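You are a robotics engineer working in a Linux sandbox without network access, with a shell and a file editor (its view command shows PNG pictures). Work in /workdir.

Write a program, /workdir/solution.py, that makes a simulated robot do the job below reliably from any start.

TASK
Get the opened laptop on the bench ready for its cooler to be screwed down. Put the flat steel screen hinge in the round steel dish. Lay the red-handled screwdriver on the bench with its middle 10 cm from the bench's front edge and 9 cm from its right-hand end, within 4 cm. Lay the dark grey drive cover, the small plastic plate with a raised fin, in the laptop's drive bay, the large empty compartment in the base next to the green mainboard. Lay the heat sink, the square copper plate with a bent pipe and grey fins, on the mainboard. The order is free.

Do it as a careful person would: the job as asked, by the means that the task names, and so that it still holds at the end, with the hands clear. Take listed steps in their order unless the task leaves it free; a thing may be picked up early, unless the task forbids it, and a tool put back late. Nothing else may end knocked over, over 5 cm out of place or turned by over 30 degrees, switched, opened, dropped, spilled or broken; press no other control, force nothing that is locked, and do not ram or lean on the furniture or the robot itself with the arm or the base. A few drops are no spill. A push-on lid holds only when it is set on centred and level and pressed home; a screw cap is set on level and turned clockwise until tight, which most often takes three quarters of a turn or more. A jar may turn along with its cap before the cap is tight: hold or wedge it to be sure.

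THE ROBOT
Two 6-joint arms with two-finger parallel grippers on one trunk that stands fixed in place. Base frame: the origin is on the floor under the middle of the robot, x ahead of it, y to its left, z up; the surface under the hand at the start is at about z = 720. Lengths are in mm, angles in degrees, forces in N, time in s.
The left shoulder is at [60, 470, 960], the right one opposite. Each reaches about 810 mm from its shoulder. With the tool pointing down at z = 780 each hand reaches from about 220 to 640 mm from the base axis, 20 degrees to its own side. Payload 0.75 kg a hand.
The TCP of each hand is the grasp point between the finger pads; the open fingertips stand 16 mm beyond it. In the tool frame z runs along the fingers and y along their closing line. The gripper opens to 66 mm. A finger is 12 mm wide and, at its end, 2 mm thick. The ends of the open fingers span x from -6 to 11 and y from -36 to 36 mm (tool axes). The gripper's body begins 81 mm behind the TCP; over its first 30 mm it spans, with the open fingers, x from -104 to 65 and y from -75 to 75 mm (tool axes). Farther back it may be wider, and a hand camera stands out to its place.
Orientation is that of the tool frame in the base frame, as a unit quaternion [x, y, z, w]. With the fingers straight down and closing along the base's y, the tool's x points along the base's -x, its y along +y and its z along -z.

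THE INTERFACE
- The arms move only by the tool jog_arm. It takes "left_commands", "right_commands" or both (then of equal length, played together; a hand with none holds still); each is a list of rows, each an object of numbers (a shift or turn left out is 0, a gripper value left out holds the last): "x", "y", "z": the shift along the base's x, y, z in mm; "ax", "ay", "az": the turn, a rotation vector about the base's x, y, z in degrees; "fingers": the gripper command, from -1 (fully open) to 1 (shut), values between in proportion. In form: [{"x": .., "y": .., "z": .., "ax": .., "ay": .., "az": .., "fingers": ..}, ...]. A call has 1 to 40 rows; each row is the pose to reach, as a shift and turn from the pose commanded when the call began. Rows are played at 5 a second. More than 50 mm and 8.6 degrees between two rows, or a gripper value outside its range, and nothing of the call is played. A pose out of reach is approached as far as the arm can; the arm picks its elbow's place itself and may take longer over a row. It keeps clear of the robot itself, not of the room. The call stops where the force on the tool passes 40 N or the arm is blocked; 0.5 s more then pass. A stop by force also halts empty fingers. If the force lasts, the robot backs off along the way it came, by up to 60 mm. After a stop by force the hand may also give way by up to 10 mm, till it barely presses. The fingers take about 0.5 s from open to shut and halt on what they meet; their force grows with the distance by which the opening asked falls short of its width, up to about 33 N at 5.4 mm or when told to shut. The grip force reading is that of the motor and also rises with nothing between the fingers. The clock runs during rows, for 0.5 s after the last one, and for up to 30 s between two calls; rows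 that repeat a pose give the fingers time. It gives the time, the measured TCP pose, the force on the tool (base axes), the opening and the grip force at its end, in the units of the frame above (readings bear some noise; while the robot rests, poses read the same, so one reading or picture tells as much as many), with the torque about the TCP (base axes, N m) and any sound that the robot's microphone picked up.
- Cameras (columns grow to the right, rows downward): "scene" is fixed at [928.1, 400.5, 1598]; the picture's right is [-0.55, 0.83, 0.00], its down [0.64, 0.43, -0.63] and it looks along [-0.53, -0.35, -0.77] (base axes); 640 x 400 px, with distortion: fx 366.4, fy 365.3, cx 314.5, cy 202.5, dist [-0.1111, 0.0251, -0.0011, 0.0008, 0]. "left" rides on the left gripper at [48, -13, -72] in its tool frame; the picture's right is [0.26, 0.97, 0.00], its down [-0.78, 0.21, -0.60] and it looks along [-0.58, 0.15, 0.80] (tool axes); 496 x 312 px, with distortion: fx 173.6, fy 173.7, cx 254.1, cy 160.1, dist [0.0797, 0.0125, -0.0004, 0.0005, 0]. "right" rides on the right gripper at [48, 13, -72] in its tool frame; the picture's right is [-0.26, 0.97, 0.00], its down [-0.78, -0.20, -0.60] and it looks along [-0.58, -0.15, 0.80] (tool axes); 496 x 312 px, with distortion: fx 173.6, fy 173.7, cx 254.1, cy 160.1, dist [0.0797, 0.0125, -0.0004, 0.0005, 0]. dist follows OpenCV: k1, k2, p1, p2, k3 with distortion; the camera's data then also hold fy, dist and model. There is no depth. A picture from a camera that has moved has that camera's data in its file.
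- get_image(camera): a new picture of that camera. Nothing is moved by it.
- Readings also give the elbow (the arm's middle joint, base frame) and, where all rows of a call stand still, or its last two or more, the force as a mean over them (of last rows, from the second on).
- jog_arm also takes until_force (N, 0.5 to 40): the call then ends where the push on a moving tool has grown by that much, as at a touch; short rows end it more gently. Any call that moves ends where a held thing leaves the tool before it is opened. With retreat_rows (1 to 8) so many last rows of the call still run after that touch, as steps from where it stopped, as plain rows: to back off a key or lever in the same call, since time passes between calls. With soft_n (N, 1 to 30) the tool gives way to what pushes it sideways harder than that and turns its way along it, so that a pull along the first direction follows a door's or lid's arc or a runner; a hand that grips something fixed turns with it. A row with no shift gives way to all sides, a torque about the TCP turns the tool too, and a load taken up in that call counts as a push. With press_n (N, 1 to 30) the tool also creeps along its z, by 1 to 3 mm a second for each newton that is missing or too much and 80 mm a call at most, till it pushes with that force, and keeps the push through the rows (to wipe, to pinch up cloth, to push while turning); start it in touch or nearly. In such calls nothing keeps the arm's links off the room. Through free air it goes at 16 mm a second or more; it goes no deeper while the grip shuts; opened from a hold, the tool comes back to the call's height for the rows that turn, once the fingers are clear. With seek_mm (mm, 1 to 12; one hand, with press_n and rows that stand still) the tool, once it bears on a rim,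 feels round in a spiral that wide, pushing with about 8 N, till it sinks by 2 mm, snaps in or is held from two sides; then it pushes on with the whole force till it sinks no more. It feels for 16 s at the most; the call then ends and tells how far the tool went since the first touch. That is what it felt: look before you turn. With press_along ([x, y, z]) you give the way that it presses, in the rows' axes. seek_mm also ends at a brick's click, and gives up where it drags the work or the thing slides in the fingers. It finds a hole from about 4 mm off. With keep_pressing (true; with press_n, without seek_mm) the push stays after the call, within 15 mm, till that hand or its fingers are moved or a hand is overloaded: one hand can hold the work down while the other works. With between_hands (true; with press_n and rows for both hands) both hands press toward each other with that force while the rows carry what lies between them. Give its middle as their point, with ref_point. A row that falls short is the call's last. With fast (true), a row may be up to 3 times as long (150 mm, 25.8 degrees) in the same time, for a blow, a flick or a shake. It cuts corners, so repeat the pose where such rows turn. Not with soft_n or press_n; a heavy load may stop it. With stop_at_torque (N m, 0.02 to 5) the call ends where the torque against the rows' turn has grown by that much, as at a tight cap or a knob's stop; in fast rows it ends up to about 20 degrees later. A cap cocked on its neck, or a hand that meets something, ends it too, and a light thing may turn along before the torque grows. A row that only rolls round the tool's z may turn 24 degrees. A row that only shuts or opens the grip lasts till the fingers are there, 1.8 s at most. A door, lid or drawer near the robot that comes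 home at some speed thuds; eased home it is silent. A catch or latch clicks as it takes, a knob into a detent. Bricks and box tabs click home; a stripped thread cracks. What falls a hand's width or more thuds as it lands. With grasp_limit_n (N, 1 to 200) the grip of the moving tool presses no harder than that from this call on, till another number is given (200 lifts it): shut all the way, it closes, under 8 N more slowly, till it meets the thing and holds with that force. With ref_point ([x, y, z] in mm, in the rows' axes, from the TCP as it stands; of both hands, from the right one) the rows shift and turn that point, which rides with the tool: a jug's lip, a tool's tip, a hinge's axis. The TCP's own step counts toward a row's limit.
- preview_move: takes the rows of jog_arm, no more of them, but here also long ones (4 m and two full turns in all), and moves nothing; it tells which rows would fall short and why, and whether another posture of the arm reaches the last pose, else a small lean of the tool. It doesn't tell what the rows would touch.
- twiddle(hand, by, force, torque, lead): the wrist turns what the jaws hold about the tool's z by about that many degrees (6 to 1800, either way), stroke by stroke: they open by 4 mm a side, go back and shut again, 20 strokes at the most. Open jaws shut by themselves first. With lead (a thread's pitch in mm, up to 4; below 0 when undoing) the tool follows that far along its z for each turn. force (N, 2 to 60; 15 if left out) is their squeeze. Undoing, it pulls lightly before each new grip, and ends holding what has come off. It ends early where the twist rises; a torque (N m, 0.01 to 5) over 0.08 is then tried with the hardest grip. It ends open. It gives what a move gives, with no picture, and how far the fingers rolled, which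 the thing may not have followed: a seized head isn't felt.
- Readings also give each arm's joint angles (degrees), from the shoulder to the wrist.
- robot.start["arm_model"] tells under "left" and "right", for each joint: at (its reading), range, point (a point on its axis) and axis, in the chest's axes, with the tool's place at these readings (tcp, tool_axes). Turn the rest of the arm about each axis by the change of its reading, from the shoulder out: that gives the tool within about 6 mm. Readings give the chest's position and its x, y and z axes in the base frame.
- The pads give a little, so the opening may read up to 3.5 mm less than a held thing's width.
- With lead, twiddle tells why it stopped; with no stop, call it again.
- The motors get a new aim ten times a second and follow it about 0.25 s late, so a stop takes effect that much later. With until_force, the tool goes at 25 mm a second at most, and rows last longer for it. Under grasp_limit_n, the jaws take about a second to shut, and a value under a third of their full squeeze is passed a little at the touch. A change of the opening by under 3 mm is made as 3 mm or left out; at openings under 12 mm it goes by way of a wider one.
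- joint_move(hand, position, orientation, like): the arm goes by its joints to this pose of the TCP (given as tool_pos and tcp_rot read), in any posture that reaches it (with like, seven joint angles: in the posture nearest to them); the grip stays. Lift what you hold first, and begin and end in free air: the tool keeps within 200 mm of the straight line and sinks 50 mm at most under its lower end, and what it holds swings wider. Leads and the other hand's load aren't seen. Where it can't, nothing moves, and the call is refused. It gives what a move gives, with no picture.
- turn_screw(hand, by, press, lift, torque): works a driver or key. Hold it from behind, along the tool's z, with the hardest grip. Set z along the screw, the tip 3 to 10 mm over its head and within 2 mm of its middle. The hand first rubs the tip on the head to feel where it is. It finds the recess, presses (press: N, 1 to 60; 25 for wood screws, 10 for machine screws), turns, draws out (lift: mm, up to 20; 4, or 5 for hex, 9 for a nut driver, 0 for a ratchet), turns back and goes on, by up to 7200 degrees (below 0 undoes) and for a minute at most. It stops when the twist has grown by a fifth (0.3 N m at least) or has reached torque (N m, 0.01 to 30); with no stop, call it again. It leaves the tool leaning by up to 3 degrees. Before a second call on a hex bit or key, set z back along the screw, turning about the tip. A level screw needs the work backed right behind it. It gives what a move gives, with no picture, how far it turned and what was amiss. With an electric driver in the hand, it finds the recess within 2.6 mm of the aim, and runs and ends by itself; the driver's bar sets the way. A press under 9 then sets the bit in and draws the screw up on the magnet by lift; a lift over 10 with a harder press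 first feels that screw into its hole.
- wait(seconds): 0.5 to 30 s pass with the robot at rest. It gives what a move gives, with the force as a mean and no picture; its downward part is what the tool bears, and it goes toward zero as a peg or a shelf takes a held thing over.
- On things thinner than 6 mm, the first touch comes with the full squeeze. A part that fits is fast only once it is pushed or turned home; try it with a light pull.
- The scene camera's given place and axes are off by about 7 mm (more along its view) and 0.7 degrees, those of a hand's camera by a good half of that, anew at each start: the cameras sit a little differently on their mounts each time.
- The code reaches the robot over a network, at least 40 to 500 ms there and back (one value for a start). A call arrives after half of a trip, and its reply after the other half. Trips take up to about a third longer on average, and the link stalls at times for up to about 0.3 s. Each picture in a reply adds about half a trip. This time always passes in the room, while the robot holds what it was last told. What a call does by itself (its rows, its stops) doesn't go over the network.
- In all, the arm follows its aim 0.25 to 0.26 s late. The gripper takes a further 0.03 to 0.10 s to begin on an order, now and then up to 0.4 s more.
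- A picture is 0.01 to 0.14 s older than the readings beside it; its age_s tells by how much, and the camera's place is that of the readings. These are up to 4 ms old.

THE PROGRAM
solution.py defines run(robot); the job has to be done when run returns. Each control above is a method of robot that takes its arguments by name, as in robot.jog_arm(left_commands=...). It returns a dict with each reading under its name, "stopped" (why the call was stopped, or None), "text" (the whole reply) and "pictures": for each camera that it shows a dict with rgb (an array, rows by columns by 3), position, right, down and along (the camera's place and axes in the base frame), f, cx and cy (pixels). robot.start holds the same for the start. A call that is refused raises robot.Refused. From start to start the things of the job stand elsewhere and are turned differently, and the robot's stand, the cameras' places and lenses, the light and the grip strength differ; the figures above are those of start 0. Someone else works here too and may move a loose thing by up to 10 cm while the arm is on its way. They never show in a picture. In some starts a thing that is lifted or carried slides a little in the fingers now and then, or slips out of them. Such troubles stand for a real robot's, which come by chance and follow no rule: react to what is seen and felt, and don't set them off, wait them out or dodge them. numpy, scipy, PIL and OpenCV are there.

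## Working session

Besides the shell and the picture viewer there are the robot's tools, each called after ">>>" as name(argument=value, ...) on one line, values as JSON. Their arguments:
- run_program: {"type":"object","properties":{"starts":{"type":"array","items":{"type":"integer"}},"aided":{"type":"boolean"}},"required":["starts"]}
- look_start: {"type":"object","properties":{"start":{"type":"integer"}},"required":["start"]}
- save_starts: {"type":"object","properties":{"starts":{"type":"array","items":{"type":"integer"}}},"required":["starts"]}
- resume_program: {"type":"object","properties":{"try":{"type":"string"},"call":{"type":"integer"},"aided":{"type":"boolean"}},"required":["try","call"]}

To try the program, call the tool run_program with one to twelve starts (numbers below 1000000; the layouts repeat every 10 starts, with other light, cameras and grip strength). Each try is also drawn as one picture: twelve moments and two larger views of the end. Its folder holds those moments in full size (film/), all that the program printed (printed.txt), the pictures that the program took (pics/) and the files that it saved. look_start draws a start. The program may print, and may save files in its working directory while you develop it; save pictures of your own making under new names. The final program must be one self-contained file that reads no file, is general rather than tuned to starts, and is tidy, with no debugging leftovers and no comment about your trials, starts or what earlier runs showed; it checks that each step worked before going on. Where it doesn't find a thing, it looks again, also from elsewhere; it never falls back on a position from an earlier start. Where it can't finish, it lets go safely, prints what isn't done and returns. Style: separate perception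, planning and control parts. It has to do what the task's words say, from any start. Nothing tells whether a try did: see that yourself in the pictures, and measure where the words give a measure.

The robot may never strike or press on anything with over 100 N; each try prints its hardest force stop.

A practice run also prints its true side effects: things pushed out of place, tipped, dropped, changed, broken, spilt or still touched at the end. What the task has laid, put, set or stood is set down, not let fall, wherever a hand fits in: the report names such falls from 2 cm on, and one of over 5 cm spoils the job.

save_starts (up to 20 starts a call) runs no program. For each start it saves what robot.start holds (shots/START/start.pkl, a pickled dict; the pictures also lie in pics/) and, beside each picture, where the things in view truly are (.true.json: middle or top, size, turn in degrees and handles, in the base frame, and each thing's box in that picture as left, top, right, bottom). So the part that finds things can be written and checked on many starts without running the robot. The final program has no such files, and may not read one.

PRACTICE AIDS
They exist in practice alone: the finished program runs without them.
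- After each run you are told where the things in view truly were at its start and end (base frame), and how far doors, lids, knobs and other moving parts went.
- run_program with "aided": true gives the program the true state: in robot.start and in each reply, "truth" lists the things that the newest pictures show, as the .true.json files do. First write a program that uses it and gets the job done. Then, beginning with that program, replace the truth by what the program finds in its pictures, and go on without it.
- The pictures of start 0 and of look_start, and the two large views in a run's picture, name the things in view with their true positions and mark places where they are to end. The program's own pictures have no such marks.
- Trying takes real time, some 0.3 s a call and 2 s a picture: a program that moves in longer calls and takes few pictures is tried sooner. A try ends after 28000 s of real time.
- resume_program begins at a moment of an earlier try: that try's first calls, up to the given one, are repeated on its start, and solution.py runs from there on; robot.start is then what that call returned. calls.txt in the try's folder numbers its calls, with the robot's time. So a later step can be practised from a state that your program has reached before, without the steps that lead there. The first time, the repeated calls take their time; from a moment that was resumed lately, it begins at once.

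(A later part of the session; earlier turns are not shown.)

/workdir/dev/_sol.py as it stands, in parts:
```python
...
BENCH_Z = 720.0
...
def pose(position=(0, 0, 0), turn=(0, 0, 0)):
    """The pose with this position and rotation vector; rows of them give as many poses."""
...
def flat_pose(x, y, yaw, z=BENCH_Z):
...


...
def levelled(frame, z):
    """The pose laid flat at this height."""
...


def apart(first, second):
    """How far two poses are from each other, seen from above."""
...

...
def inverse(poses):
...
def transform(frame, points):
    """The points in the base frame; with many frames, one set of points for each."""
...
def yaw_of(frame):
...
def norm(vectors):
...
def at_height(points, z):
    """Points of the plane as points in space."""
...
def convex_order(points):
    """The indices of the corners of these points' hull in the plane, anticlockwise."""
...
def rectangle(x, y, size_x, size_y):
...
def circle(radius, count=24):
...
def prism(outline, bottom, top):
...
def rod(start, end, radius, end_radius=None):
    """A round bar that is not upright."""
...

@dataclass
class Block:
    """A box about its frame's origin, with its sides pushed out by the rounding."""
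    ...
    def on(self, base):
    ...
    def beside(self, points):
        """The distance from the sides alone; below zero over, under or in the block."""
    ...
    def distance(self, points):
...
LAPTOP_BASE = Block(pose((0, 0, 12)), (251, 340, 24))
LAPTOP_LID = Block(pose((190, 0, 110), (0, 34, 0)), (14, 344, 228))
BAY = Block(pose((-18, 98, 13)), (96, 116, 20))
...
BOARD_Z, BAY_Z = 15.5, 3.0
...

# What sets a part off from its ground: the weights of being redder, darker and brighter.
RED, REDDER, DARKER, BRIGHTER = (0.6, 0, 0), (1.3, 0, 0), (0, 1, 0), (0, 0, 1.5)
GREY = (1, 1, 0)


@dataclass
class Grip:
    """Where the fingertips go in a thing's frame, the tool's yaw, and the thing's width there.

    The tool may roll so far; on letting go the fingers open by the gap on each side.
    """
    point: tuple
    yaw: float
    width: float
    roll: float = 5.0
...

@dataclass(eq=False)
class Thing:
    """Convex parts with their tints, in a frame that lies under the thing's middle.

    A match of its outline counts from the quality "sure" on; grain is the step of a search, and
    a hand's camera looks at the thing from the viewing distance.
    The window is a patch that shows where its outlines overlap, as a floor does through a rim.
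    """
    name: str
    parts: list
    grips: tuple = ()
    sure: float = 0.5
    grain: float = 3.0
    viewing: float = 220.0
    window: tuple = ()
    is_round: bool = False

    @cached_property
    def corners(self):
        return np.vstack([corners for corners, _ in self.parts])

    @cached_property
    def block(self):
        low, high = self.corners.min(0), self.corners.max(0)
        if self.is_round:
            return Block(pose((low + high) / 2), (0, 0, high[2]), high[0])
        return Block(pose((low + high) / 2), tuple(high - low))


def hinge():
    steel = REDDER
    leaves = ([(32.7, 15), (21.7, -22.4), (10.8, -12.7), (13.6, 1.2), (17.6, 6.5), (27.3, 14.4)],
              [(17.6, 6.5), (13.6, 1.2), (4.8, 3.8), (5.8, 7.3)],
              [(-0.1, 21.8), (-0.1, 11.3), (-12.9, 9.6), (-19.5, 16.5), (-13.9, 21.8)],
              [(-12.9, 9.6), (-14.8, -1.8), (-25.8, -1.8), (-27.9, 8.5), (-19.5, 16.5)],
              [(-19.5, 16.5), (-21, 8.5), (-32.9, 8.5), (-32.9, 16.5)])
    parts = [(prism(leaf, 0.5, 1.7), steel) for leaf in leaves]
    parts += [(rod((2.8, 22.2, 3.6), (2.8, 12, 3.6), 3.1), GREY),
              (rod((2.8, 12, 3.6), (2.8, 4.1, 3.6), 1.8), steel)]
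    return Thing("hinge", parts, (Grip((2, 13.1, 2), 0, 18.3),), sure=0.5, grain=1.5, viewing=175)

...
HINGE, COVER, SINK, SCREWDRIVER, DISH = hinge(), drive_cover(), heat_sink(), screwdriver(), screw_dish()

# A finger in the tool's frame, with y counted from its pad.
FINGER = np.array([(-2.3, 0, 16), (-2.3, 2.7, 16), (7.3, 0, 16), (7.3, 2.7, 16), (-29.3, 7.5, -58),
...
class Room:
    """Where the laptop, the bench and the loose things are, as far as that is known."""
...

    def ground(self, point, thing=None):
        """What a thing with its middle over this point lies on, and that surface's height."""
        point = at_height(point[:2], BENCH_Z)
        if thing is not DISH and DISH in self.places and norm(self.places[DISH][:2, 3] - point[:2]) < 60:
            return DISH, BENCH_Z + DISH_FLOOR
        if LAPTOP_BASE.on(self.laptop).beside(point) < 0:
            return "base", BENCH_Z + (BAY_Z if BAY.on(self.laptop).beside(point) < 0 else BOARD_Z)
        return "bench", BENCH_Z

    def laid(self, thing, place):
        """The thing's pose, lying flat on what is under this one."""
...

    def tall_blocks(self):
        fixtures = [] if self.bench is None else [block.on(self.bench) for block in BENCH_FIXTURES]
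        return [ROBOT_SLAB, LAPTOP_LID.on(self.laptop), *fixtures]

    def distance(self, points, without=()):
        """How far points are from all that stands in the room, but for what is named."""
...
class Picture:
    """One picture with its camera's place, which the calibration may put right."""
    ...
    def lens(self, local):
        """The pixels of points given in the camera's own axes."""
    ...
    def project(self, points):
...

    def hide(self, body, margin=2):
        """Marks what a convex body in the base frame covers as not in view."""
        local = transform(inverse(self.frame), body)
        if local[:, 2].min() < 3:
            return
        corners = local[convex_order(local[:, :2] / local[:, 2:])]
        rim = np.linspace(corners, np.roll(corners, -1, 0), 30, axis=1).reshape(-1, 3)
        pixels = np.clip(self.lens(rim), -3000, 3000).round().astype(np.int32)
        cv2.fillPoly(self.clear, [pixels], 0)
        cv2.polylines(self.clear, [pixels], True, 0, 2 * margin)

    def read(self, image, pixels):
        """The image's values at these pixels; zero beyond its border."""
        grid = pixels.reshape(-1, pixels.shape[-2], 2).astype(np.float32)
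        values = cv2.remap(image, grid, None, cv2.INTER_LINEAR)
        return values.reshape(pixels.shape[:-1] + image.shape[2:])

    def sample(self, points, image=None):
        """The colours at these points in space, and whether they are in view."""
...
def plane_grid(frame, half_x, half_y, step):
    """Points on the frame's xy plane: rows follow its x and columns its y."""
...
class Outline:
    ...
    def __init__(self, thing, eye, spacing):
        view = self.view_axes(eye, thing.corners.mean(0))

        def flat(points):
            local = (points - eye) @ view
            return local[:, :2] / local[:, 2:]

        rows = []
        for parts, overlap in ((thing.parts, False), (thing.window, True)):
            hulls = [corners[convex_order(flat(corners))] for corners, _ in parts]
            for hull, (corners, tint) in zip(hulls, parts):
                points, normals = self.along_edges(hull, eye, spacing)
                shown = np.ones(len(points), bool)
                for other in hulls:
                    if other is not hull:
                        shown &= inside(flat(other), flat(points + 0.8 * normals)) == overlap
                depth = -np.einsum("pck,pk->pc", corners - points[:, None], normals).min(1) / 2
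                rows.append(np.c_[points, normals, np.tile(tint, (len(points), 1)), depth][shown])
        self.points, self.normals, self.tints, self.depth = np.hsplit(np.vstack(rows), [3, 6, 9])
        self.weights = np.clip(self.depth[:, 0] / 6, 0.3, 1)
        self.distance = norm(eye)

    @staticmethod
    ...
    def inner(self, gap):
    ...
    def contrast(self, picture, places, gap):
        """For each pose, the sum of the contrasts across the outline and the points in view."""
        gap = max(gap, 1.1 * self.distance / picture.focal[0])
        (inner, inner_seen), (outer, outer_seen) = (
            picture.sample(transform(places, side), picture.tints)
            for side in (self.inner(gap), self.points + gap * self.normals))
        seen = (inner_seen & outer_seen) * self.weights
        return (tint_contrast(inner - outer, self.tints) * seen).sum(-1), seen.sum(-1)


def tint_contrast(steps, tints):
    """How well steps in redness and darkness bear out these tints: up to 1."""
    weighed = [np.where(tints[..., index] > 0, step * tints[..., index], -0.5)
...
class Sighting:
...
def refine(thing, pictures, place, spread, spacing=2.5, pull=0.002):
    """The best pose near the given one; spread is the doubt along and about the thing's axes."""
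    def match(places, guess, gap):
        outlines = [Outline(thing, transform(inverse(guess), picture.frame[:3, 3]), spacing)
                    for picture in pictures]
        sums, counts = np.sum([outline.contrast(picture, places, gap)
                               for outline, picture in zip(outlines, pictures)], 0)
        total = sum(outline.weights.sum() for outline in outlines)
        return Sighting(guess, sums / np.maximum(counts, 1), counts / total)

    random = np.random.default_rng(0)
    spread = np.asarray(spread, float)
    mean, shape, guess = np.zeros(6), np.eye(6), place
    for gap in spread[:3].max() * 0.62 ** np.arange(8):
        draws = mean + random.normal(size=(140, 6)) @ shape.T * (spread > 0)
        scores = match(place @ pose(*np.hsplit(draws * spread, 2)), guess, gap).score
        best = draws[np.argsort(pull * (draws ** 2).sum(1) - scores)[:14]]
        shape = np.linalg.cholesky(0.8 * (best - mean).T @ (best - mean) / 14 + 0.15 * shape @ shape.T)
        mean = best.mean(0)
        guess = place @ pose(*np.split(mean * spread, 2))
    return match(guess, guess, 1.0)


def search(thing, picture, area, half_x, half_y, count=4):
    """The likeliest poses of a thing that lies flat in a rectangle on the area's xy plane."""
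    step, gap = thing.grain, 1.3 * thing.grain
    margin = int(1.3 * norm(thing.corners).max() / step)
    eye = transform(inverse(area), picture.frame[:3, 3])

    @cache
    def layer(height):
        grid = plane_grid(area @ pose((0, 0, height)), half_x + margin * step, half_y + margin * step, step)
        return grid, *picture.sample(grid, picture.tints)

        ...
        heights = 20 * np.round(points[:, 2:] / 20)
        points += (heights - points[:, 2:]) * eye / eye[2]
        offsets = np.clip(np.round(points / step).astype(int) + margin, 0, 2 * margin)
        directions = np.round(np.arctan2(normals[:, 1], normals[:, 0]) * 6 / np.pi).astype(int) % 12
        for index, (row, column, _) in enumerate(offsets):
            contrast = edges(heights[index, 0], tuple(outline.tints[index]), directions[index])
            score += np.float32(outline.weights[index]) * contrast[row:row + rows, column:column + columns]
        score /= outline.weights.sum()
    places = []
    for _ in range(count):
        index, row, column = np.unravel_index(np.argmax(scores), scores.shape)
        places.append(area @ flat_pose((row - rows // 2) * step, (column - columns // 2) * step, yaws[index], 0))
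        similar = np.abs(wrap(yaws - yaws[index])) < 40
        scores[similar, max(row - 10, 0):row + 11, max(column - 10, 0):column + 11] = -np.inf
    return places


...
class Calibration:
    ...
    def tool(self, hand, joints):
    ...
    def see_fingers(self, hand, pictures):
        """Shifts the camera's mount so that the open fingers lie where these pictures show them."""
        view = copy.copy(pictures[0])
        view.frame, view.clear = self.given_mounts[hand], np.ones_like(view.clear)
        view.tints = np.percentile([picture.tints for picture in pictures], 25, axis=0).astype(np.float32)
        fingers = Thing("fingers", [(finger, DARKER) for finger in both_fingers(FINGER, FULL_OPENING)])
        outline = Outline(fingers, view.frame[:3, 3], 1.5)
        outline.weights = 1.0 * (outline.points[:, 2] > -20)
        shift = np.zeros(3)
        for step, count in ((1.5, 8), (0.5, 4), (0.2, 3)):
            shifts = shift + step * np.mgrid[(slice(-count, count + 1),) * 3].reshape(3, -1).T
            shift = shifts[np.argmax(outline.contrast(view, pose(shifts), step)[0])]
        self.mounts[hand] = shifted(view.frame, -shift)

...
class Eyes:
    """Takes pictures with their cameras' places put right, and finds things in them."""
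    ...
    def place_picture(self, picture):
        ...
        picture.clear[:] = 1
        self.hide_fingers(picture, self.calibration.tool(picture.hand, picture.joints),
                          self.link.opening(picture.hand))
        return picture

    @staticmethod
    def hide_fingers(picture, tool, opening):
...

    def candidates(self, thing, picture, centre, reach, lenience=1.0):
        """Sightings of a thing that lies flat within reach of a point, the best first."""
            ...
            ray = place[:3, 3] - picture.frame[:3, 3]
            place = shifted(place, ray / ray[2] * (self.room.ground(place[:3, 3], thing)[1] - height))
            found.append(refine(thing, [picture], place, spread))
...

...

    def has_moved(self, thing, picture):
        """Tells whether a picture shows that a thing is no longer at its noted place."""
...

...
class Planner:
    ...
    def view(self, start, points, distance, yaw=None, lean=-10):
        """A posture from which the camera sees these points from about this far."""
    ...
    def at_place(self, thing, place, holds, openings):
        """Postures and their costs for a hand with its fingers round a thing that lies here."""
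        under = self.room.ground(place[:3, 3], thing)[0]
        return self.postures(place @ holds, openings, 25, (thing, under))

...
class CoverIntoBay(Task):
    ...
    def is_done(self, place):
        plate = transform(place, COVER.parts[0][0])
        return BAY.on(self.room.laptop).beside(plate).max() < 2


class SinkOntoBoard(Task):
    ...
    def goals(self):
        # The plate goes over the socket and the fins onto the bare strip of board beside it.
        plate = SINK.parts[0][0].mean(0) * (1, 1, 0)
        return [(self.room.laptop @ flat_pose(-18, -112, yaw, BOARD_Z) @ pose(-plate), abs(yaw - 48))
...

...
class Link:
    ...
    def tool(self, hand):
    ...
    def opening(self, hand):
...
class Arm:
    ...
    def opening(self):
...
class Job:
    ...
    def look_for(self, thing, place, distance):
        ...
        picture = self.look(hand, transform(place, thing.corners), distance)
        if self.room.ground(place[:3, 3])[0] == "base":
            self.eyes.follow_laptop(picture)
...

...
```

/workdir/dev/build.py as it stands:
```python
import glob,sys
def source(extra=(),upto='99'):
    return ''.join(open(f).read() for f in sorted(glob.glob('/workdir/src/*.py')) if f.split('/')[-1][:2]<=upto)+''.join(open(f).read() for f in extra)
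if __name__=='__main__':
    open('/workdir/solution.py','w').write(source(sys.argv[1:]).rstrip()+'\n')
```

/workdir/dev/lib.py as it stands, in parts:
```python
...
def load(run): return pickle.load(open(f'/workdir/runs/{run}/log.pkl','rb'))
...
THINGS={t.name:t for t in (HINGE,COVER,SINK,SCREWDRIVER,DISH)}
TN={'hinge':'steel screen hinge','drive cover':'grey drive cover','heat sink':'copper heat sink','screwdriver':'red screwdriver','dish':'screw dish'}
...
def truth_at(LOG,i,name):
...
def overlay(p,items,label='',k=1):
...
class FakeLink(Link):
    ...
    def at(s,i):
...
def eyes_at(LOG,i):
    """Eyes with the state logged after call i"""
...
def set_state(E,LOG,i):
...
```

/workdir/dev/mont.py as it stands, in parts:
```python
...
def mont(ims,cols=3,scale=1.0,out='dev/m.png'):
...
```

View /workdir/dev/m.png

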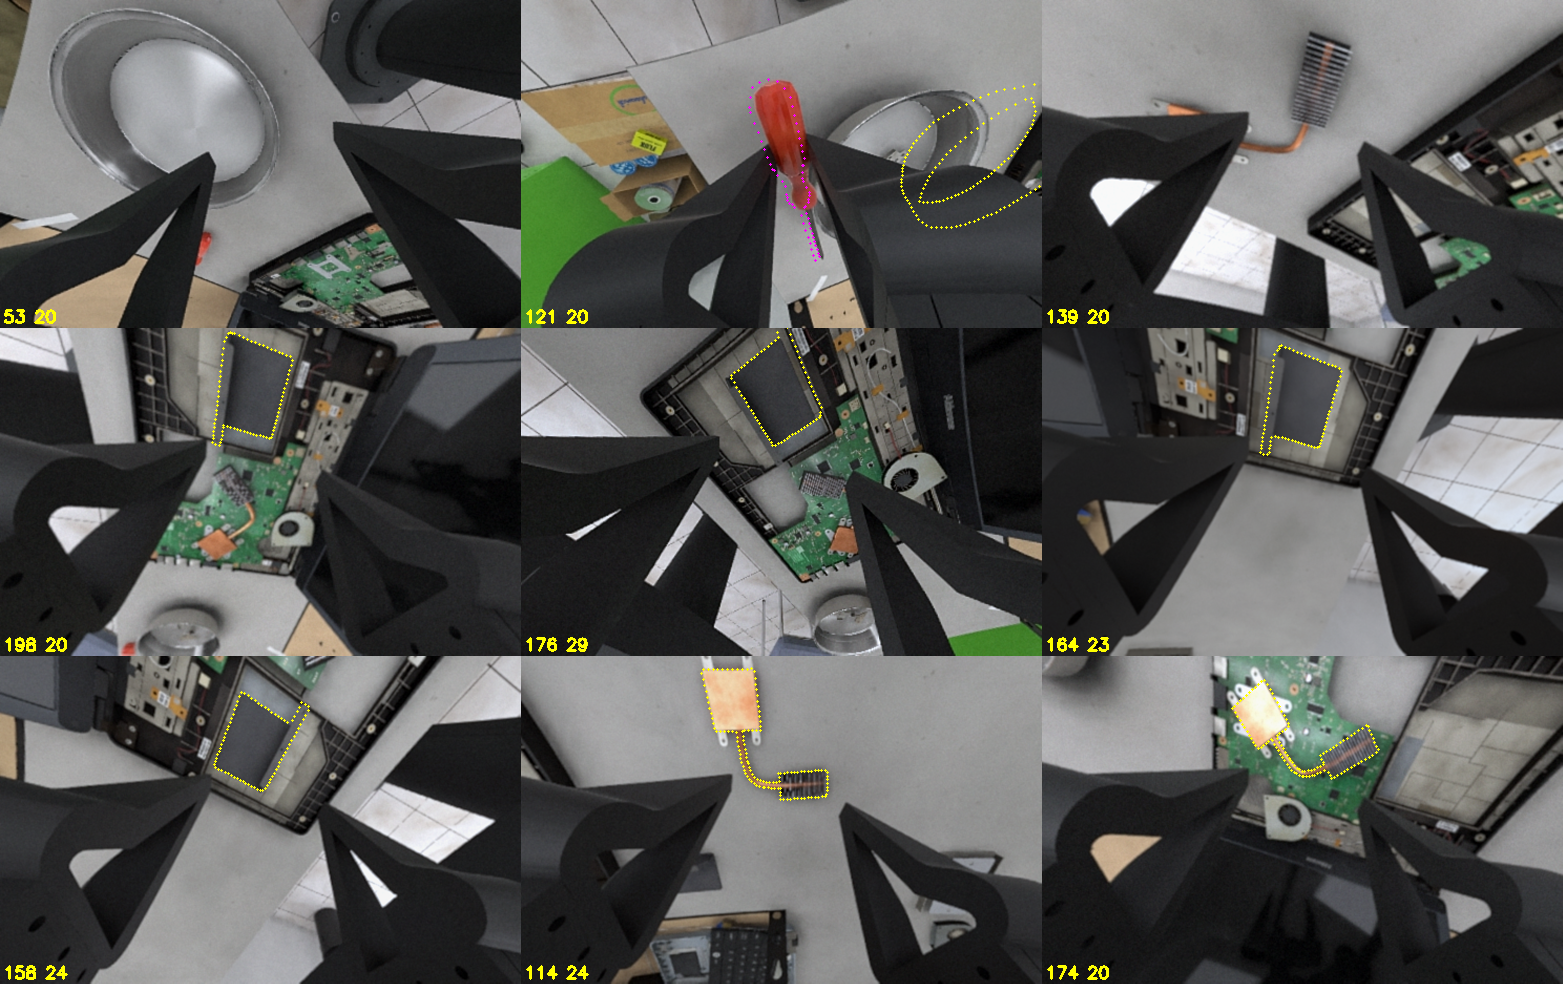

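```bash
cd /workdir/dev; cat > mkset.py <<'E'
# builds /workdir/dev/set.pkl from runs: every hand picture with its state and the true places
from lib import *
out=[]
for run in sys.argv[1:]:
    LOG,EV=load(run); first=max(e['pic'] for e in EV if e['kind']=='bench')
    E,pic=eyes_at(LOG,first); g=E.calibration.laptop[:3,3]-truth_at(LOG,0,'opened laptop')['centre']; g[2]=0
    known={t['name']:t for t in LOG[0]['truth']}
    for i,d in enumerate(LOG):
        known.update({t['name']:t for t in d.get('truth') or []})
        if i==0 or d['call'][0]!='get_image' or d['call'][1]['camera']=='scene': continue
        E.link.at(i); es=[e for e in EV if e.get('pic')==i]; set_state(E,LOG,max(i-1,first)); p=pic(i); r=E.room
        now={t['name'] for t in d.get('truth') or []}
        T={n:(flat_pose(*(np.array(known[TN[n]]['centre'])+g)[:2],0 if n=='dish' else known[TN[n]]['yaw']+(90 if n=='hinge' else 0)),known[TN[n]]['foot_top_z'][0],known[TN[n]]['tilt']) for n in THINGS if TN[n] in known}
        asked=[(e['thing'],e.get('centre',T[e['thing']][0][:3,3])) for e in es if e['kind'] in('cand','indish') and not(e['thing']=='hinge' and 0)]
        out.append(dict(run=run,i=i,data=d['pictures'][p.hand],frame=p.frame,tool=E.calibration.tool(p.hand,p.joints),opening=E.link.opening(p.hand),hand=p.hand,laptop=r.laptop,bench=E.calibration.laptop@pose((-176,-507,0)),T=T,asked=asked,shown={n for n in THINGS if TN[n] in now}))
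pickle.dump(out,open('set.pkl','wb')); print(len(out),sum(len(o['asked']) for o in out))
E
python3 mkset.py 017_start1 017_start8 018_start2{0,3,4,6,9}
cat >> lib.py <<'E'
def stage(o):
    E=Eyes.__new__(Eyes); E.room=r=Room(o['laptop']); r.bench=o['bench']
    r.places[DISH]=o['T']['dish'][0]
    for n,(p,z,t) in o['T'].items():
        q=r.laid(THINGS[n],p)
        if abs(q[2,3]-z)<8: r.places[THINGS[n]]=q
    p=Picture(o['data'],o['hand']); p.frame=o['frame']; p.index=o['i']; E.hide_fingers(p,o['tool'],o['opening'])
    return E,p
def gname(r,pl,th):
    g,z=r.ground(pl[:3,3],th); return 'dish' if g is DISH else 'bay' if g=='base' and z<730 else g
E
cat > t80.py <<'E'
# t80.py thing [neg]: true and false scores
from lib import *
from multiprocessing import Pool
S=pickle.load(open('set.pkl','rb')); name=sys.argv[1]; th=THINGS[name]
def job(a):
    k,centre=a; o=S[k]; E,p=stage(o); t=E.room.places.get(th)
    f=E.candidates(th,p,centre,130,0.0)
    ok=lambda s: t is not None and apart(s.place,t)<9 and abs(yaw_of(inverse(s.place)@t))<12
    near=lambda s: t is not None and apart(s.place,t)<(60 if th is DISH else 45)
    r=[s for s in f if ok(s)]; w=[s for s in f if not near(s)]; n=[s for s in f if near(s) and not ok(s)]
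    return dict(id=f"{o['run'][-2:]}:{o['i']}",k=k,g=t is not None and gname(E.room,t,th),r=r[0] if r else None,w=max(w,key=lambda s:s.quality) if w else None,n=n[0] if n else None,wg=w and gname(E.room,max(w,key=lambda s:s.quality).place,th))
pos=[(k,c) for k,o in enumerate(S) for n,c in o['asked'] if n==name]
if th is DISH: pos=pos[::2]+[a for a in pos[1::2] if S[a[0]]['opening']<60 or S[a[0]]['frame'][2,3]<900]
neg=[]
for k,o in list(enumerate(S))[3::9]:
    f=o['frame']; d=f[:3,:3]@np.array([0,-0.35,1]); neg.append((k,f[:3,3]+d*(725-f[2,3])/d[2]))
t0=time.time()
with Pool(2) as P: R=P.map(job,pos); N=P.map(job,neg) if len(sys.argv)>2 else []
fs=lambda s: 'none' if s is None else f'{s.quality:.2f}/{s.share:.1f}'
for g in sorted({str(r['g']) for r in R}):
    rs=sorted([r for r in R if str(r['g'])==g],key=lambda r:r['r'].quality if r['r'] else -1)
    print(name,g,len(rs),'low:',' '.join(f"{r['id']}={fs(r['r'])}" for r in rs[:5]),'median',fs(rs[len(rs)//2]['r']))
print(' near-wrong:',' '.join(f"{r['id']}={fs(r['n'])}vs{fs(r['r'])}" for r in sorted([r for r in R if r['n']],key=lambda r:(r['r'].score if r['r'] else 0)-r['n'].score)[:4]))
print(' wrong:',' '.join(f"{r['id']}={fs(r['w'])}@{r['wg']}" for r in sorted([r for r in R+N if r['w']],key=lambda r:-r['w'].quality)[:8]),f'{time.time()-t0:.0f}s')
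pickle.dump((R,N),open(f'res_{name[:4]}.pkl','wb'))
E
for t in hinge dish "drive cover" "heat sink" screwdriver; do python3 t80.py "$t" neg; done
```

```text
356 218
hinge base 16 low: 24:53=0.46/1.0 23:53=0.46/1.0 24:55=0.52/1.0 t1:73=0.52/1.0 29:69=0.54/1.0 median 0.58/1.0
hinge dish 28 low: t1:94=none t1:96=none t1:98=none t1:100=none t8:69=none median none
 near-wrong: 29:67=0.34/1.0vs0.58/1.0 29:69=0.29/1.0vs0.54/1.0 29:53=0.25/1.0vs0.57/1.0 t1:75=0.34/1.0vs0.67/1.0
 wrong: 20:105=0.68/0.3@bench 20:163=0.57/0.4@base 23:80=0.54/0.4@bench 26:53=0.54/0.5@base t1:123=0.53/0.5@bench 24:55=0.52/0.4@base 23:82=0.52/0.5@bench 23:78=0.52/0.5@base 51s
dish bench 37 low: 23:47=none 24:47=none 26:47=none 29:47=none 20:121=none median 0.53/0.9
 near-wrong: 20:121=0.28/0.6vsnone t8:56=0.13/0.6vs0.76/0.5
 wrong: 23:26=0.46/0.3@bay 24:123=0.39/0.4@bench 23:8=0.36/0.3@bay 20:163=0.36/0.3@bay 24:53=0.36/0.5@bay 26:6=0.35/0.9@bay t1:10=0.34/0.5@bay 26:109=0.34/0.3@bench 30s
drive cover bay 6 low: 20:198=0.60/1.0 23:164=0.60/1.0 t8:151=0.61/1.0 24:158=0.65/1.0 29:176=0.70/1.0 median 0.65/1.0
drive cover bench 30 low: t1:40=none t1:40=none t8:40=none t8:40=none 20:47=none median 0.70/1.0
 near-wrong: 29:176=0.78/0.9vs0.70/1.0 20:198=0.57/0.9vs0.60/1.0 24:158=0.61/0.9vs0.65/1.0 t1:172=0.68/0.9vs0.73/1.0
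 wrong: 26:99=0.95/0.3@bench 23:143=0.81/0.4@base 20:163=0.80/0.5@bay 23:26=0.78/0.8@base t1:28=0.66/0.7@base 20:49=0.66/0.5@bench 29:53=0.65/0.5@base 26:76=0.64/1.0@base 28s
heat sink base 7 low: 26:138=0.52/1.0 20:174=0.52/1.0 23:141=0.60/1.0 t8:128=0.62/0.8 29:151=0.62/1.0 median 0.62/0.8
heat sink bench 30 low: t1:40=none t1:40=none t8:40=none t8:40=none 20:47=none median 0.50/0.6
 near-wrong: 26:138=0.25/0.9vs0.52/1.0 26:117=0.23/0.5vs0.63/0.7 t1:149=0.30/1.0vs0.71/1.0
 wrong: 29:166=0.82/0.3@bench t8:107=0.78/0.3@bench 20:89=0.73/0.3@bench 23:115=0.71/0.3@bench 24:84=0.70/0.3@bench t1:161=0.66/0.4@bench t1:40=0.62/0.3@bench 24:134=0.62/0.5@base 38s
screwdriver bench 35 low: t1:40=none t8:40=none 20:47=none 23:47=none 24:47=none median 0.67/0.7
 near-wrong: t1:40=0.36/0.4vs0.65/0.5 29:47=0.40/0.8vs0.67/0.7 23:47=0.39/0.6vs0.69/0.8 23:88=0.35/0.9vs0.63/1.0
 wrong: 26:24=0.82/0.3@base t8:79=0.62/0.6@bench 24:86=0.58/0.6@bench 20:133=0.50/0.7@bench 23:88=0.49/0.7@bench t8:40=0.48/0.9@bench t8:88=0.47/0.5@bench 20:113=0.46/0.8@bench 27s
```

```bash
cd /workdir/dev; python3 - <<'E'
def sub(p,*pairs):
    p='/workdir/src/'+p; s=open(p).read()
    for a,b in zip(pairs[::2],pairs[1::2]):
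        assert s.count(a)==1,(p,a,s.count(a)); s=s.replace(a,b)
    open(p,'w').write(s)
open('/workdir/dev/ed.py','w').write('''def sub(p,*pairs):
    p=p if '/' in p else '/workdir/src/'+p+'.py'; s=open(p).read()
    for a,b in zip(pairs[::2],pairs[1::2]):
        assert s.count(a)==1,(p,a,s.count(a)); s=s.replace(a,b)
    open(p,'w').write(s)
def between(p,a,b,new):
    """replaces from the start of a up to the start of b (None: the end)"""
    p=p if '/' in p else '/workdir/src/'+p+'.py'; s=open(p).read()
    assert s.count(a)==1,(p,a,s.count(a)); i=s.index(a); j=len(s) if b is None else s.index(b,i+1)
    open(p,'w').write(s[:i]+new+s[j:])
''')
E
python3 - <<'E'
from ed import *
between('21_things','# What sets a part off','@dataclass\nclass Grip','''# What sets a part off from its ground: the weights of being redder, darker and brighter.
RED, REDDER, DARKER = (0.6, 0, 0), (1.3, 0, 0), (0, 1, 0)
GREY, PALE, SHINY = (1, 1, 0), (1.3, 0, 0.6), (0, 2, 2)


@dataclass
class Part:
    """A convex body, its tint, and how much its outline counts."""
    corners: np.ndarray
    tint: tuple
    weight: float = 1.0


''')
between('21_things','@dataclass(eq=False)\nclass Thing','# A finger in the tool','''@dataclass(eq=False)
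class Thing:
    """Parts in a frame that lies under the thing's middle, and what helps to find them.

    A match of the outline counts from the quality "sure" on; grain is the step of a search, and
    a hand's camera looks at the thing from the viewing distance. The window is a patch that
    shows where its outlines overlap, as a floor does through a rim. The face is a grid of points
    of one even tone. Off the mainboard the thing may look like another.
    """
    name: str
    parts: list
    grips: tuple = ()
    sure: float = 0.45
    grain: float = 3.0
    viewing: float = 220.0
    window: tuple = ()
    face: np.ndarray = None
    off_board: "Thing" = None
    is_round: bool = False

    @cached_property
    def corners(self):
        return np.vstack([part.corners for part in self.parts])

    @cached_property
    def block(self):
        low, high = self.corners.min(0), self.corners.max(0)
        if self.is_round:
            return Block(pose((low + high) / 2), (0, 0, high[2]), high[0])
        return Block(pose((low + high) / 2), tuple(high - low))


def hinge():
    def parts(steel, barrel_weight):
        return [Part(rod((2.8, 22.2, 3.6), (2.8, 12, 3.6), 3.1), GREY, barrel_weight),
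                Part(rod((2.8, 12, 3.6), (2.8, 4.1, 3.6), 1.8), steel),
                *(Part(prism(leaf, 0.5, 1.7), steel) for leaf in leaves)]

    leaves = ([(32.7, 15), (21.7, -22.4), (10.8, -12.7), (13.6, 1.2), (17.6, 6.5), (27.3, 14.4)],
              [(17.6, 6.5), (13.6, 1.2), (4.8, 3.8), (5.8, 7.3)],
              [(-0.1, 21.8), (-0.1, 11.3), (-12.9, 9.6), (-19.5, 16.5), (-13.9, 21.8)],
              [(-12.9, 9.6), (-14.8, -1.8), (-25.8, -1.8), (-27.9, 8.5), (-19.5, 16.5)],
              [(-19.5, 16.5), (-21, 8.5), (-32.9, 8.5), (-32.9, 16.5)])
    # Steel on grey may be lost in glare, so there the dark barrel counts most.
    on_grey = Thing("hinge", parts(SHINY, 12), sure=0.45, grain=1.5)
    return Thing("hinge", parts(PALE, 2), (Grip((2, 13.1, 2), 0, 18.3),), sure=0.5, grain=1.5,
                 viewing=175, off_board=on_grey)


def drive_cover():
    foot, flange = rectangle(-8.8, -31, 81.3, 3), rectangle(6, -28.3, 88, 8.5)
    parts = [Part(prism(rectangle(-8.8, 0, 81.3, 65), 0, 2.5), DARKER),
             Part(np.vstack([at_height(foot, 0), prism(flange, 23, 26)]), DARKER)]
    face = at_height(np.moveaxis(np.mgrid[-43:27:5, -26:27:5], 0, -1), 2.5)
    return Thing("drive cover", parts, (Grip((-3, -28.3, 11), 0, 8.5),), face=face)


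def heat_sink():
    bends = at_height([(-9, -34), (21, -33.5), (34, -31), (42, -25.5), (46.5, -15), (48.5, 3)], 3.5)
    parts = [Part(prism(rectangle(-31.5, -34.5, 45, 45), 0, 5), REDDER),
             Part(prism(rectangle(49, 30, 28, 54), 0, 12), GREY)]
    parts += [Part(rod(start, end, 3.2), REDDER) for start, end in zip(bends, bends[1:])]
    grips = (Grip((49, 14, 1.5), 90, 28), Grip((-22, -34.5, -1), 0, 45, cost=15),
             Grip((15, -33.5, -1), 0, 6.4, cost=15))
    return Thing("heat sink", parts, grips)


def screwdriver():
    sections = [(0.5, 6), (6, 7.5), (18, 5.3), (32, 9.3), (66, 9.3), (73, 5)]
    parts = [Part(rod((x0, 0, 9.3), (x1, 0, 9.3), r0, r1), RED)
             for (x0, r0), (x1, r1) in zip(sections, sections[1:])]
    parts.append(Part(rod((-72, 0, 8), (0.5, 0, 9), 2), DARKER))
    return Thing("screwdriver", parts, (Grip((40, 0, 0.5), 0, 18, roll=15, gap=5),))


DISH_FLOOR = 14.5


def screw_dish():
    def ring(radius, z):
        return at_height(circle(radius, 36), z)

    bowl = Part(np.vstack([ring(52, 0), ring(65, DISH_FLOOR), ring(74.5, 42)]), SHINY)
    window = [Part(ring(62.5, DISH_FLOOR), SHINY), Part(ring(70, 42), SHINY)]
    grips = tuple(Grip((x, y, 31), np.degrees(np.arctan2(y, x)) + 90, 5) for x, y in circle(71, 12))
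    return Thing("dish", [bowl], grips, sure=0.3, viewing=250, window=window, is_round=True)


HINGE, COVER, SINK, SCREWDRIVER, DISH = hinge(), drive_cover(), heat_sink(), screwdriver(), screw_dish()

''')
between('22_room','    def ground(','    def tall_blocks','''    def heights(self, points, thing=None):
        """How high over the bench a thing lies whose middle is over these points."""
        heights = np.where(BAY.on(self.laptop).beside(points) < 0, BAY_Z,
                           BOARD_Z * (LAPTOP_BASE.on(self.laptop).beside(points) < 0))
        if thing is DISH or DISH not in self.places:
            return heights
        return np.where(DISH.block.on(self.places[DISH]).beside(points) < -12, DISH_FLOOR, heights)

    def ground(self, point, thing=None):
        """What a thing with its middle over this point lies on."""
        return {0: "bench", DISH_FLOOR: DISH}.get(float(self.heights(point, thing)), "base")

    def laid(self, thing, place):
        """The thing's pose, lying flat on what is under this one."""
        return levelled(place, BENCH_Z + self.heights(place[:3, 3], thing))

    def may_lie(self, thing, points):
        """Tells over which points a thing's middle can be."""
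        possible = np.ones(points.shape[:-1], bool)
        if self.bench is not None:
            possible = transform(inverse(self.bench), points)[..., :2].min(-1) > 0
        return possible & (LAPTOP_BASE.on(self.laptop).beside(points) > 50) if thing is DISH else possible

''')
between('30_picture','    def hide(','    def read(','''    def hide(self, body, margin=2):
        """Marks what a convex body in the base frame covers as not in view."""
        local = transform(inverse(self.frame), body)
        ahead, behind = local[local[:, 2] >= 5, None], local[local[:, 2] < 5]
        cuts = ahead + (behind - ahead) * (ahead[..., 2:] - 5) / (ahead[..., 2:] - behind[:, 2:])
        local = np.vstack([ahead[:, 0], cuts.reshape(-1, 3)])
        if len(local) < 3:
            return
        corners = local[convex_order(local[:, :2] / local[:, 2:])]
        rim = np.linspace(corners, np.roll(corners, -1, 0), 30, axis=1).reshape(-1, 3)
        pixels = np.clip(self.lens(rim), -30000, 30000).round().astype(np.int32)
        cv2.fillPoly(self.clear, [pixels], 0)
        cv2.polylines(self.clear, [pixels], True, 0, 2 * margin)

''')
sub('32_outline','''            hulls = [corners[convex_order(flat(corners))] for corners, _ in parts]
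            for hull, (corners, tint) in zip(hulls, parts):''','''            hulls = [part.corners[convex_order(flat(part.corners))] for part in parts]
            for hull, part in zip(hulls, parts):''',
'''corners - points[:, None], normals).min(1) / 2
                rows.append(np.c_[points, normals, np.tile(tint, (len(points), 1)), depth][shown])
        self.points, self.normals, self.tints, self.depth = np.hsplit(np.vstack(rows), [3, 6, 9])
        self.weights = np.clip(self.depth[:, 0] / 6, 0.3, 1)
        self.distance = norm(eye)
''','''part.corners - points[:, None], normals).min(1) / 2
                tints, weights = np.tile(part.tint, (len(points), 1)), np.clip(depth / 6, 0.3, 1)
                rows.append(np.c_[points, normals, tints, depth, weights * part.weight][shown])
        self.points, self.normals, self.tints, self.depth, weights = np.hsplit(np.vstack(rows), [3, 6, 9, 10])
        self.weights, self.distance = weights[:, 0], norm(eye)
''','''    return match(guess, guess, 1.0)
''','''    sighting = match(guess, guess, 1.0)
    if thing.face is not None:
        sighting.quality -= np.mean([unevenness(picture, transform(guess, thing.face)) for picture in pictures])
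    return sighting


def unevenness(picture, grid):
    """The share of a grid's points that differ in tone from their neighbours, beyond a few."""
    tints, seen = picture.sample(grid, picture.tints)
    steps = [np.diff(np.where(seen, tints[..., 1], np.nan), axis=axis).ravel() for axis in (0, 1)]
    steps = np.abs(np.concatenate(steps))
    return max((steps > 0.35).sum() / (np.isfinite(steps).sum() + 1) - 0.1, 0)
''')
between('32_outline','def search(','    step, gap','''def search(thing, picture, area, half_x, half_y, allowed, count=3):
    """The likeliest poses of a thing that lies flat in a rectangle on the area's xy plane.

    The function "allowed" tells for points of the plane whether the thing's middle may be there.
    """
''')
sub('32_outline','''    places = []
    for _ in range(count):''','''    scores[:, ~allowed(layer(0)[0][margin:-margin, margin:-margin])] = -np.inf
    places = []
    while len(places) < count and scores.max() > 0.2:''')
sub('33_calib','[(finger, DARKER) for','[Part(finger, DARKER) for')
sub('35_eyes','''                          self.link.opening(picture.hand))
        return picture''','''                          self.link.opening(picture.hand))
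        picture.hide(LAPTOP_LID.on(self.room.laptop).corners, 0)
        return picture''')
between('35_eyes','    def candidates(','    def has_moved','''    def sighting(self, thing, picture, place):
        """How well a thing shows that lies flat at or near this pose."""
        spread = (thing.grain, thing.grain, 0, 0, 0, 0 if thing.is_round else 4)
        return refine(self.looks(thing, place[2, 3] - BENCH_Z), [picture], place, spread)

    @staticmethod
    def looks(thing, height):
        return thing if height == BOARD_Z else thing.off_board or thing

    def candidates(self, thing, picture, centre, reach):
        """Sightings of a thing on each surface within reach of a point."""
        grid = plane_grid(pose(centre), reach, reach, 5)
        grid = grid[self.room.may_lie(thing, grid)]
        heights, found = self.room.heights(grid, thing), []
        for height in np.unique(heights):
            def allowed(points):
                return self.room.may_lie(thing, points) & (self.room.heights(points, thing) == height)

            low, high = grid[heights == height, :2].min(0), grid[heights == height, :2].max(0)
            area = flat_pose(*(low + high) / 2, 0, BENCH_Z + height)
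            places = search(self.looks(thing, height), picture, area, *(high - low) / 2 + 5, allowed)
            found += [self.sighting(thing, picture, place) for place in places]
        return found

    def find(self, thing, picture, expected, reach=130):
        """Notes and returns the place of a thing near where it is expected, or None."""
        found = self.candidates(thing, picture, expected[:3, 3], reach)
        return None

''')
sub('51_tasks','COVER.parts[0][0]','COVER.parts[0].corners','SINK.parts[0][0].mean','SINK.parts[0].corners.mean','''corners.mean(0))
                       for corners, _ in SINK.parts[:2])''','''part.corners.mean(0))
                       for part in SINK.parts[:2])''')
sub('50_plan','self.room.ground(place[:3, 3], thing)[0]','self.room.ground(place[:3, 3], thing)')
sub('70_job','self.room.ground(place[:3, 3])[0]','self.room.ground(place[:3, 3])')
sub('/workdir/dev/lib.py','''    g,z=r.ground(pl[:3,3],th); return 'dish' if g is DISH else 'bay' if g=='base' and z<730 else g''','''    return {0:'bench',3:'bay',14.5:'dish',15.5:'board'}[pl[2,3]-720]''',
'''E.hide_fingers(p,o['tool'],o['opening'])
''','''E.hide_fingers(p,o['tool'],o['opening']); p.hide(LAPTOP_LID.on(r.laptop).corners,0)
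    if o['opening']<60:
        for n,(q,z,t) in o['T'].items():
            if THINGS[n] not in r.places:
                for part in THINGS[n].parts: p.hide(transform(levelled(q,z),part.corners),5)
''')
sub('/workdir/dev/mkset.py',"if e['kind'] in('cand','indish') and not(e['thing']=='hinge' and 0)]","if e['kind'] in('cand','indish') and e['hand']]")
sub('/workdir/dev/t80.py',"f=E.candidates(th,p,centre,130,0.0)","f=sorted([s for s in E.candidates(th,p,centre,130) if s.share>0.25],key=lambda s:-s.score)",
"w=[s for s in f if not near(s)]","w=[s for s in f if not near(s) and s.share>0.55]")
E
python3 mkset.py 017_start1 017_start8 018_start2{0,3,4,6,9};  for t in hinge dish "drive cover" "heat sink" screwdriver; do python3 t80.py "$t" neg; done
```

```text
356 162
hinge board 16 low: t1:73=0.58/1.0 24:55=0.64/1.0 24:53=0.64/1.0 23:53=0.68/1.0 29:53=0.68/1.0 median 0.71/1.0
hinge dish 28 low: t1:100=0.39/1.0 t1:94=0.40/1.0 t1:96=0.40/1.0 24:78=0.47/1.0 23:82=0.51/1.0 median 0.56/1.0
 near-wrong: 24:78=0.46/1.0vs0.47/1.0 t1:96=0.39/1.0vs0.40/1.0 26:78=0.50/1.0vs0.55/1.0 20:101=0.48/1.0vs0.54/1.0
 wrong: 23:26=0.89/0.9@bench t1:10=0.87/1.0@bay 20:12=0.86/1.0@bench 26:6=0.85/1.0@bay 26:24=0.84/0.8@bay 20:163=0.84/0.7@bench 29:166=0.83/1.0@bench t1:28=0.83/1.0@bay 88s
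dish bench 30 low: t1:42=0.62/0.8 t1:102=0.69/0.9 20:53=0.74/0.8 29:98=0.74/0.9 23:109=0.74/0.9 median 0.78/0.8
 near-wrong: 20:121=0.43/0.4vs0.83/0.4 t1:83=0.31/0.6vs0.87/0.5 24:51=0.46/1.0vs0.79/0.9 t8:56=0.29/0.5vs0.92/0.5
 wrong: 26:142=0.64/0.9@bench 26:76=0.56/0.6@bench 20:30=0.47/0.6@bench 24:64=0.45/0.6@bench 29:77=0.44/0.6@bench 29:51=0.44/0.8@bench 24:34=0.42/0.8@bench 26:42=0.42/0.7@bench 18s
drive cover bay 6 low: 20:198=0.60/1.0 23:164=0.60/1.0 t8:151=0.61/1.0 24:158=0.65/1.0 29:176=0.70/1.0 median 0.65/1.0
drive cover bench 16 low: 26:144=0.70/1.0 26:146=0.70/1.0 26:142=0.70/1.0 20:176=0.71/1.0 20:179=0.71/1.0 median 0.74/0.9
 near-wrong: 20:198=0.55/0.9vs0.60/1.0 24:158=0.61/0.9vs0.65/1.0 t1:172=0.68/0.9vs0.73/1.0 29:176=0.65/0.9vs0.70/1.0
 wrong: 26:24=0.64/0.7@bench t1:28=0.61/0.7@board t8:88=0.58/0.8@bench 23:143=0.55/0.7@bay 24:53=0.53/0.8@bench 26:99=0.51/0.6@bench 26:6=0.49/0.9@bay 23:75=0.47/0.7@bench 36s
heat sink bench 16 low: 20:139=0.48/0.7 20:152=0.50/0.6 24:114=0.51/1.0 29:128=0.53/0.6 20:150=0.55/1.0 median 0.61/0.7
heat sink board 7 low: 26:138=0.52/1.0 20:174=0.52/1.0 23:141=0.60/1.0 t8:128=0.62/0.8 29:151=0.62/1.0 median 0.62/0.8
 near-wrong: 26:138=0.28/0.9vs0.52/1.0 t1:149=0.30/1.0vs0.71/1.0
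 wrong: t8:105=0.53/0.6@bench 20:12=0.49/0.7@bay 20:163=0.49/0.6@board t8:16=0.47/0.6@bench 26:114=0.46/0.6@bench 24:53=0.46/0.7@bay 23:8=0.46/0.6@board 24:16=0.45/0.6@bench 66s
screwdriver bench 21 low: t1:125=0.59/1.0 t1:106=0.60/0.8 23:88=0.63/1.0 24:88=0.66/1.0 29:122=0.66/1.0 median 0.70/1.0
 near-wrong: 24:111=0.34/0.9vs0.70/1.0 23:111=0.31/1.0vs0.71/1.0 t8:81=0.17/0.6vs0.71/0.8 26:90=0.23/0.9vs0.69/0.9
 wrong: t8:79=0.62/0.6@bench 24:86=0.58/0.6@bench 23:88=0.49/0.7@bench 20:113=0.46/0.8@bench 20:133=0.46/0.8@bench 29:34=0.45/1.0@bench 23:111=0.43/0.8@bench 29:100=0.43/0.8@bench 43s
```

```bash
cd /workdir/dev; python3 - <<'E'
from ed import *
sub('32_outline','''        (inner, inner_seen), (outer, outer_seen) = (
            picture.sample(transform(places, side), picture.tints)
            for side in (self.inner(gap), self.points + gap * self.normals))
        seen = (inner_seen & outer_seen) * self.weights
        return (tint_contrast(inner - outer, self.tints) * seen).sum(-1), seen.sum(-1)
''','''        (inner, inner_seen), (outer, outer_seen) = (
            picture.sample(transform(places, side), picture.tints)
            for side in (self.inner(gap), self.points + gap * self.normals))
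        seen = (inner_seen & outer_seen) * self.weights
        return (tint_contrast(inner - outer, self.tints) * seen).sum(-1), seen.sum(-1)

    def halo(self, height):
        """Points on the ground a little way outside the outline."""
''')
sub('32_outline','''
    def halo(self, height):
        """Points on the ground a little way outside the outline."""
''','')
E
cat > t81.py <<'E'
# view the worst wrong matches: t81.py thing n
from lib import *
S=pickle.load(open('set.pkl','rb')); name=sys.argv[1]; th=THINGS[name]; R,N=pickle.load(open(f'res_{name[:4]}.pkl','rb'))
ims=[]; half=int(sys.argv[3]); k=250/(2*half)
for r in sorted([r for r in R+N if r['w']],key=lambda r:-r['w'].quality)[:int(sys.argv[2])]:
    E,p=stage(S[r['k']]); im=overlay(p,[(th,r['w'].place)],'',k); u=p.project(r['w'].place[:3,3])*k
    im=cv2.getRectSubPix(im,(250,250),tuple(u.tolist())); cv2.putText(im,f"{r['id']} {r['w'].quality:.2f}",(3,245),0,0.5,(0,0,255),1); ims.append(im)
pickle.dump(ims,open(f'ims_{name[:4]}.pkl','wb'))
E
python3 t81.py hinge 12 45; python3 t81.py "drive cover" 6 80;  python3 t81.py screwdriver 3 90; python3 t81.py "heat sink" 6 90; python3 t81.py dish 3 110; python3 -c "
from lib import *
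mont(sum([pickle.load(open(f'ims_{n}.pkl','rb')) for n in ('hing','driv','heat','scre','dish')],[]),6,1,'m.png')"
```

```text
(no output)
```

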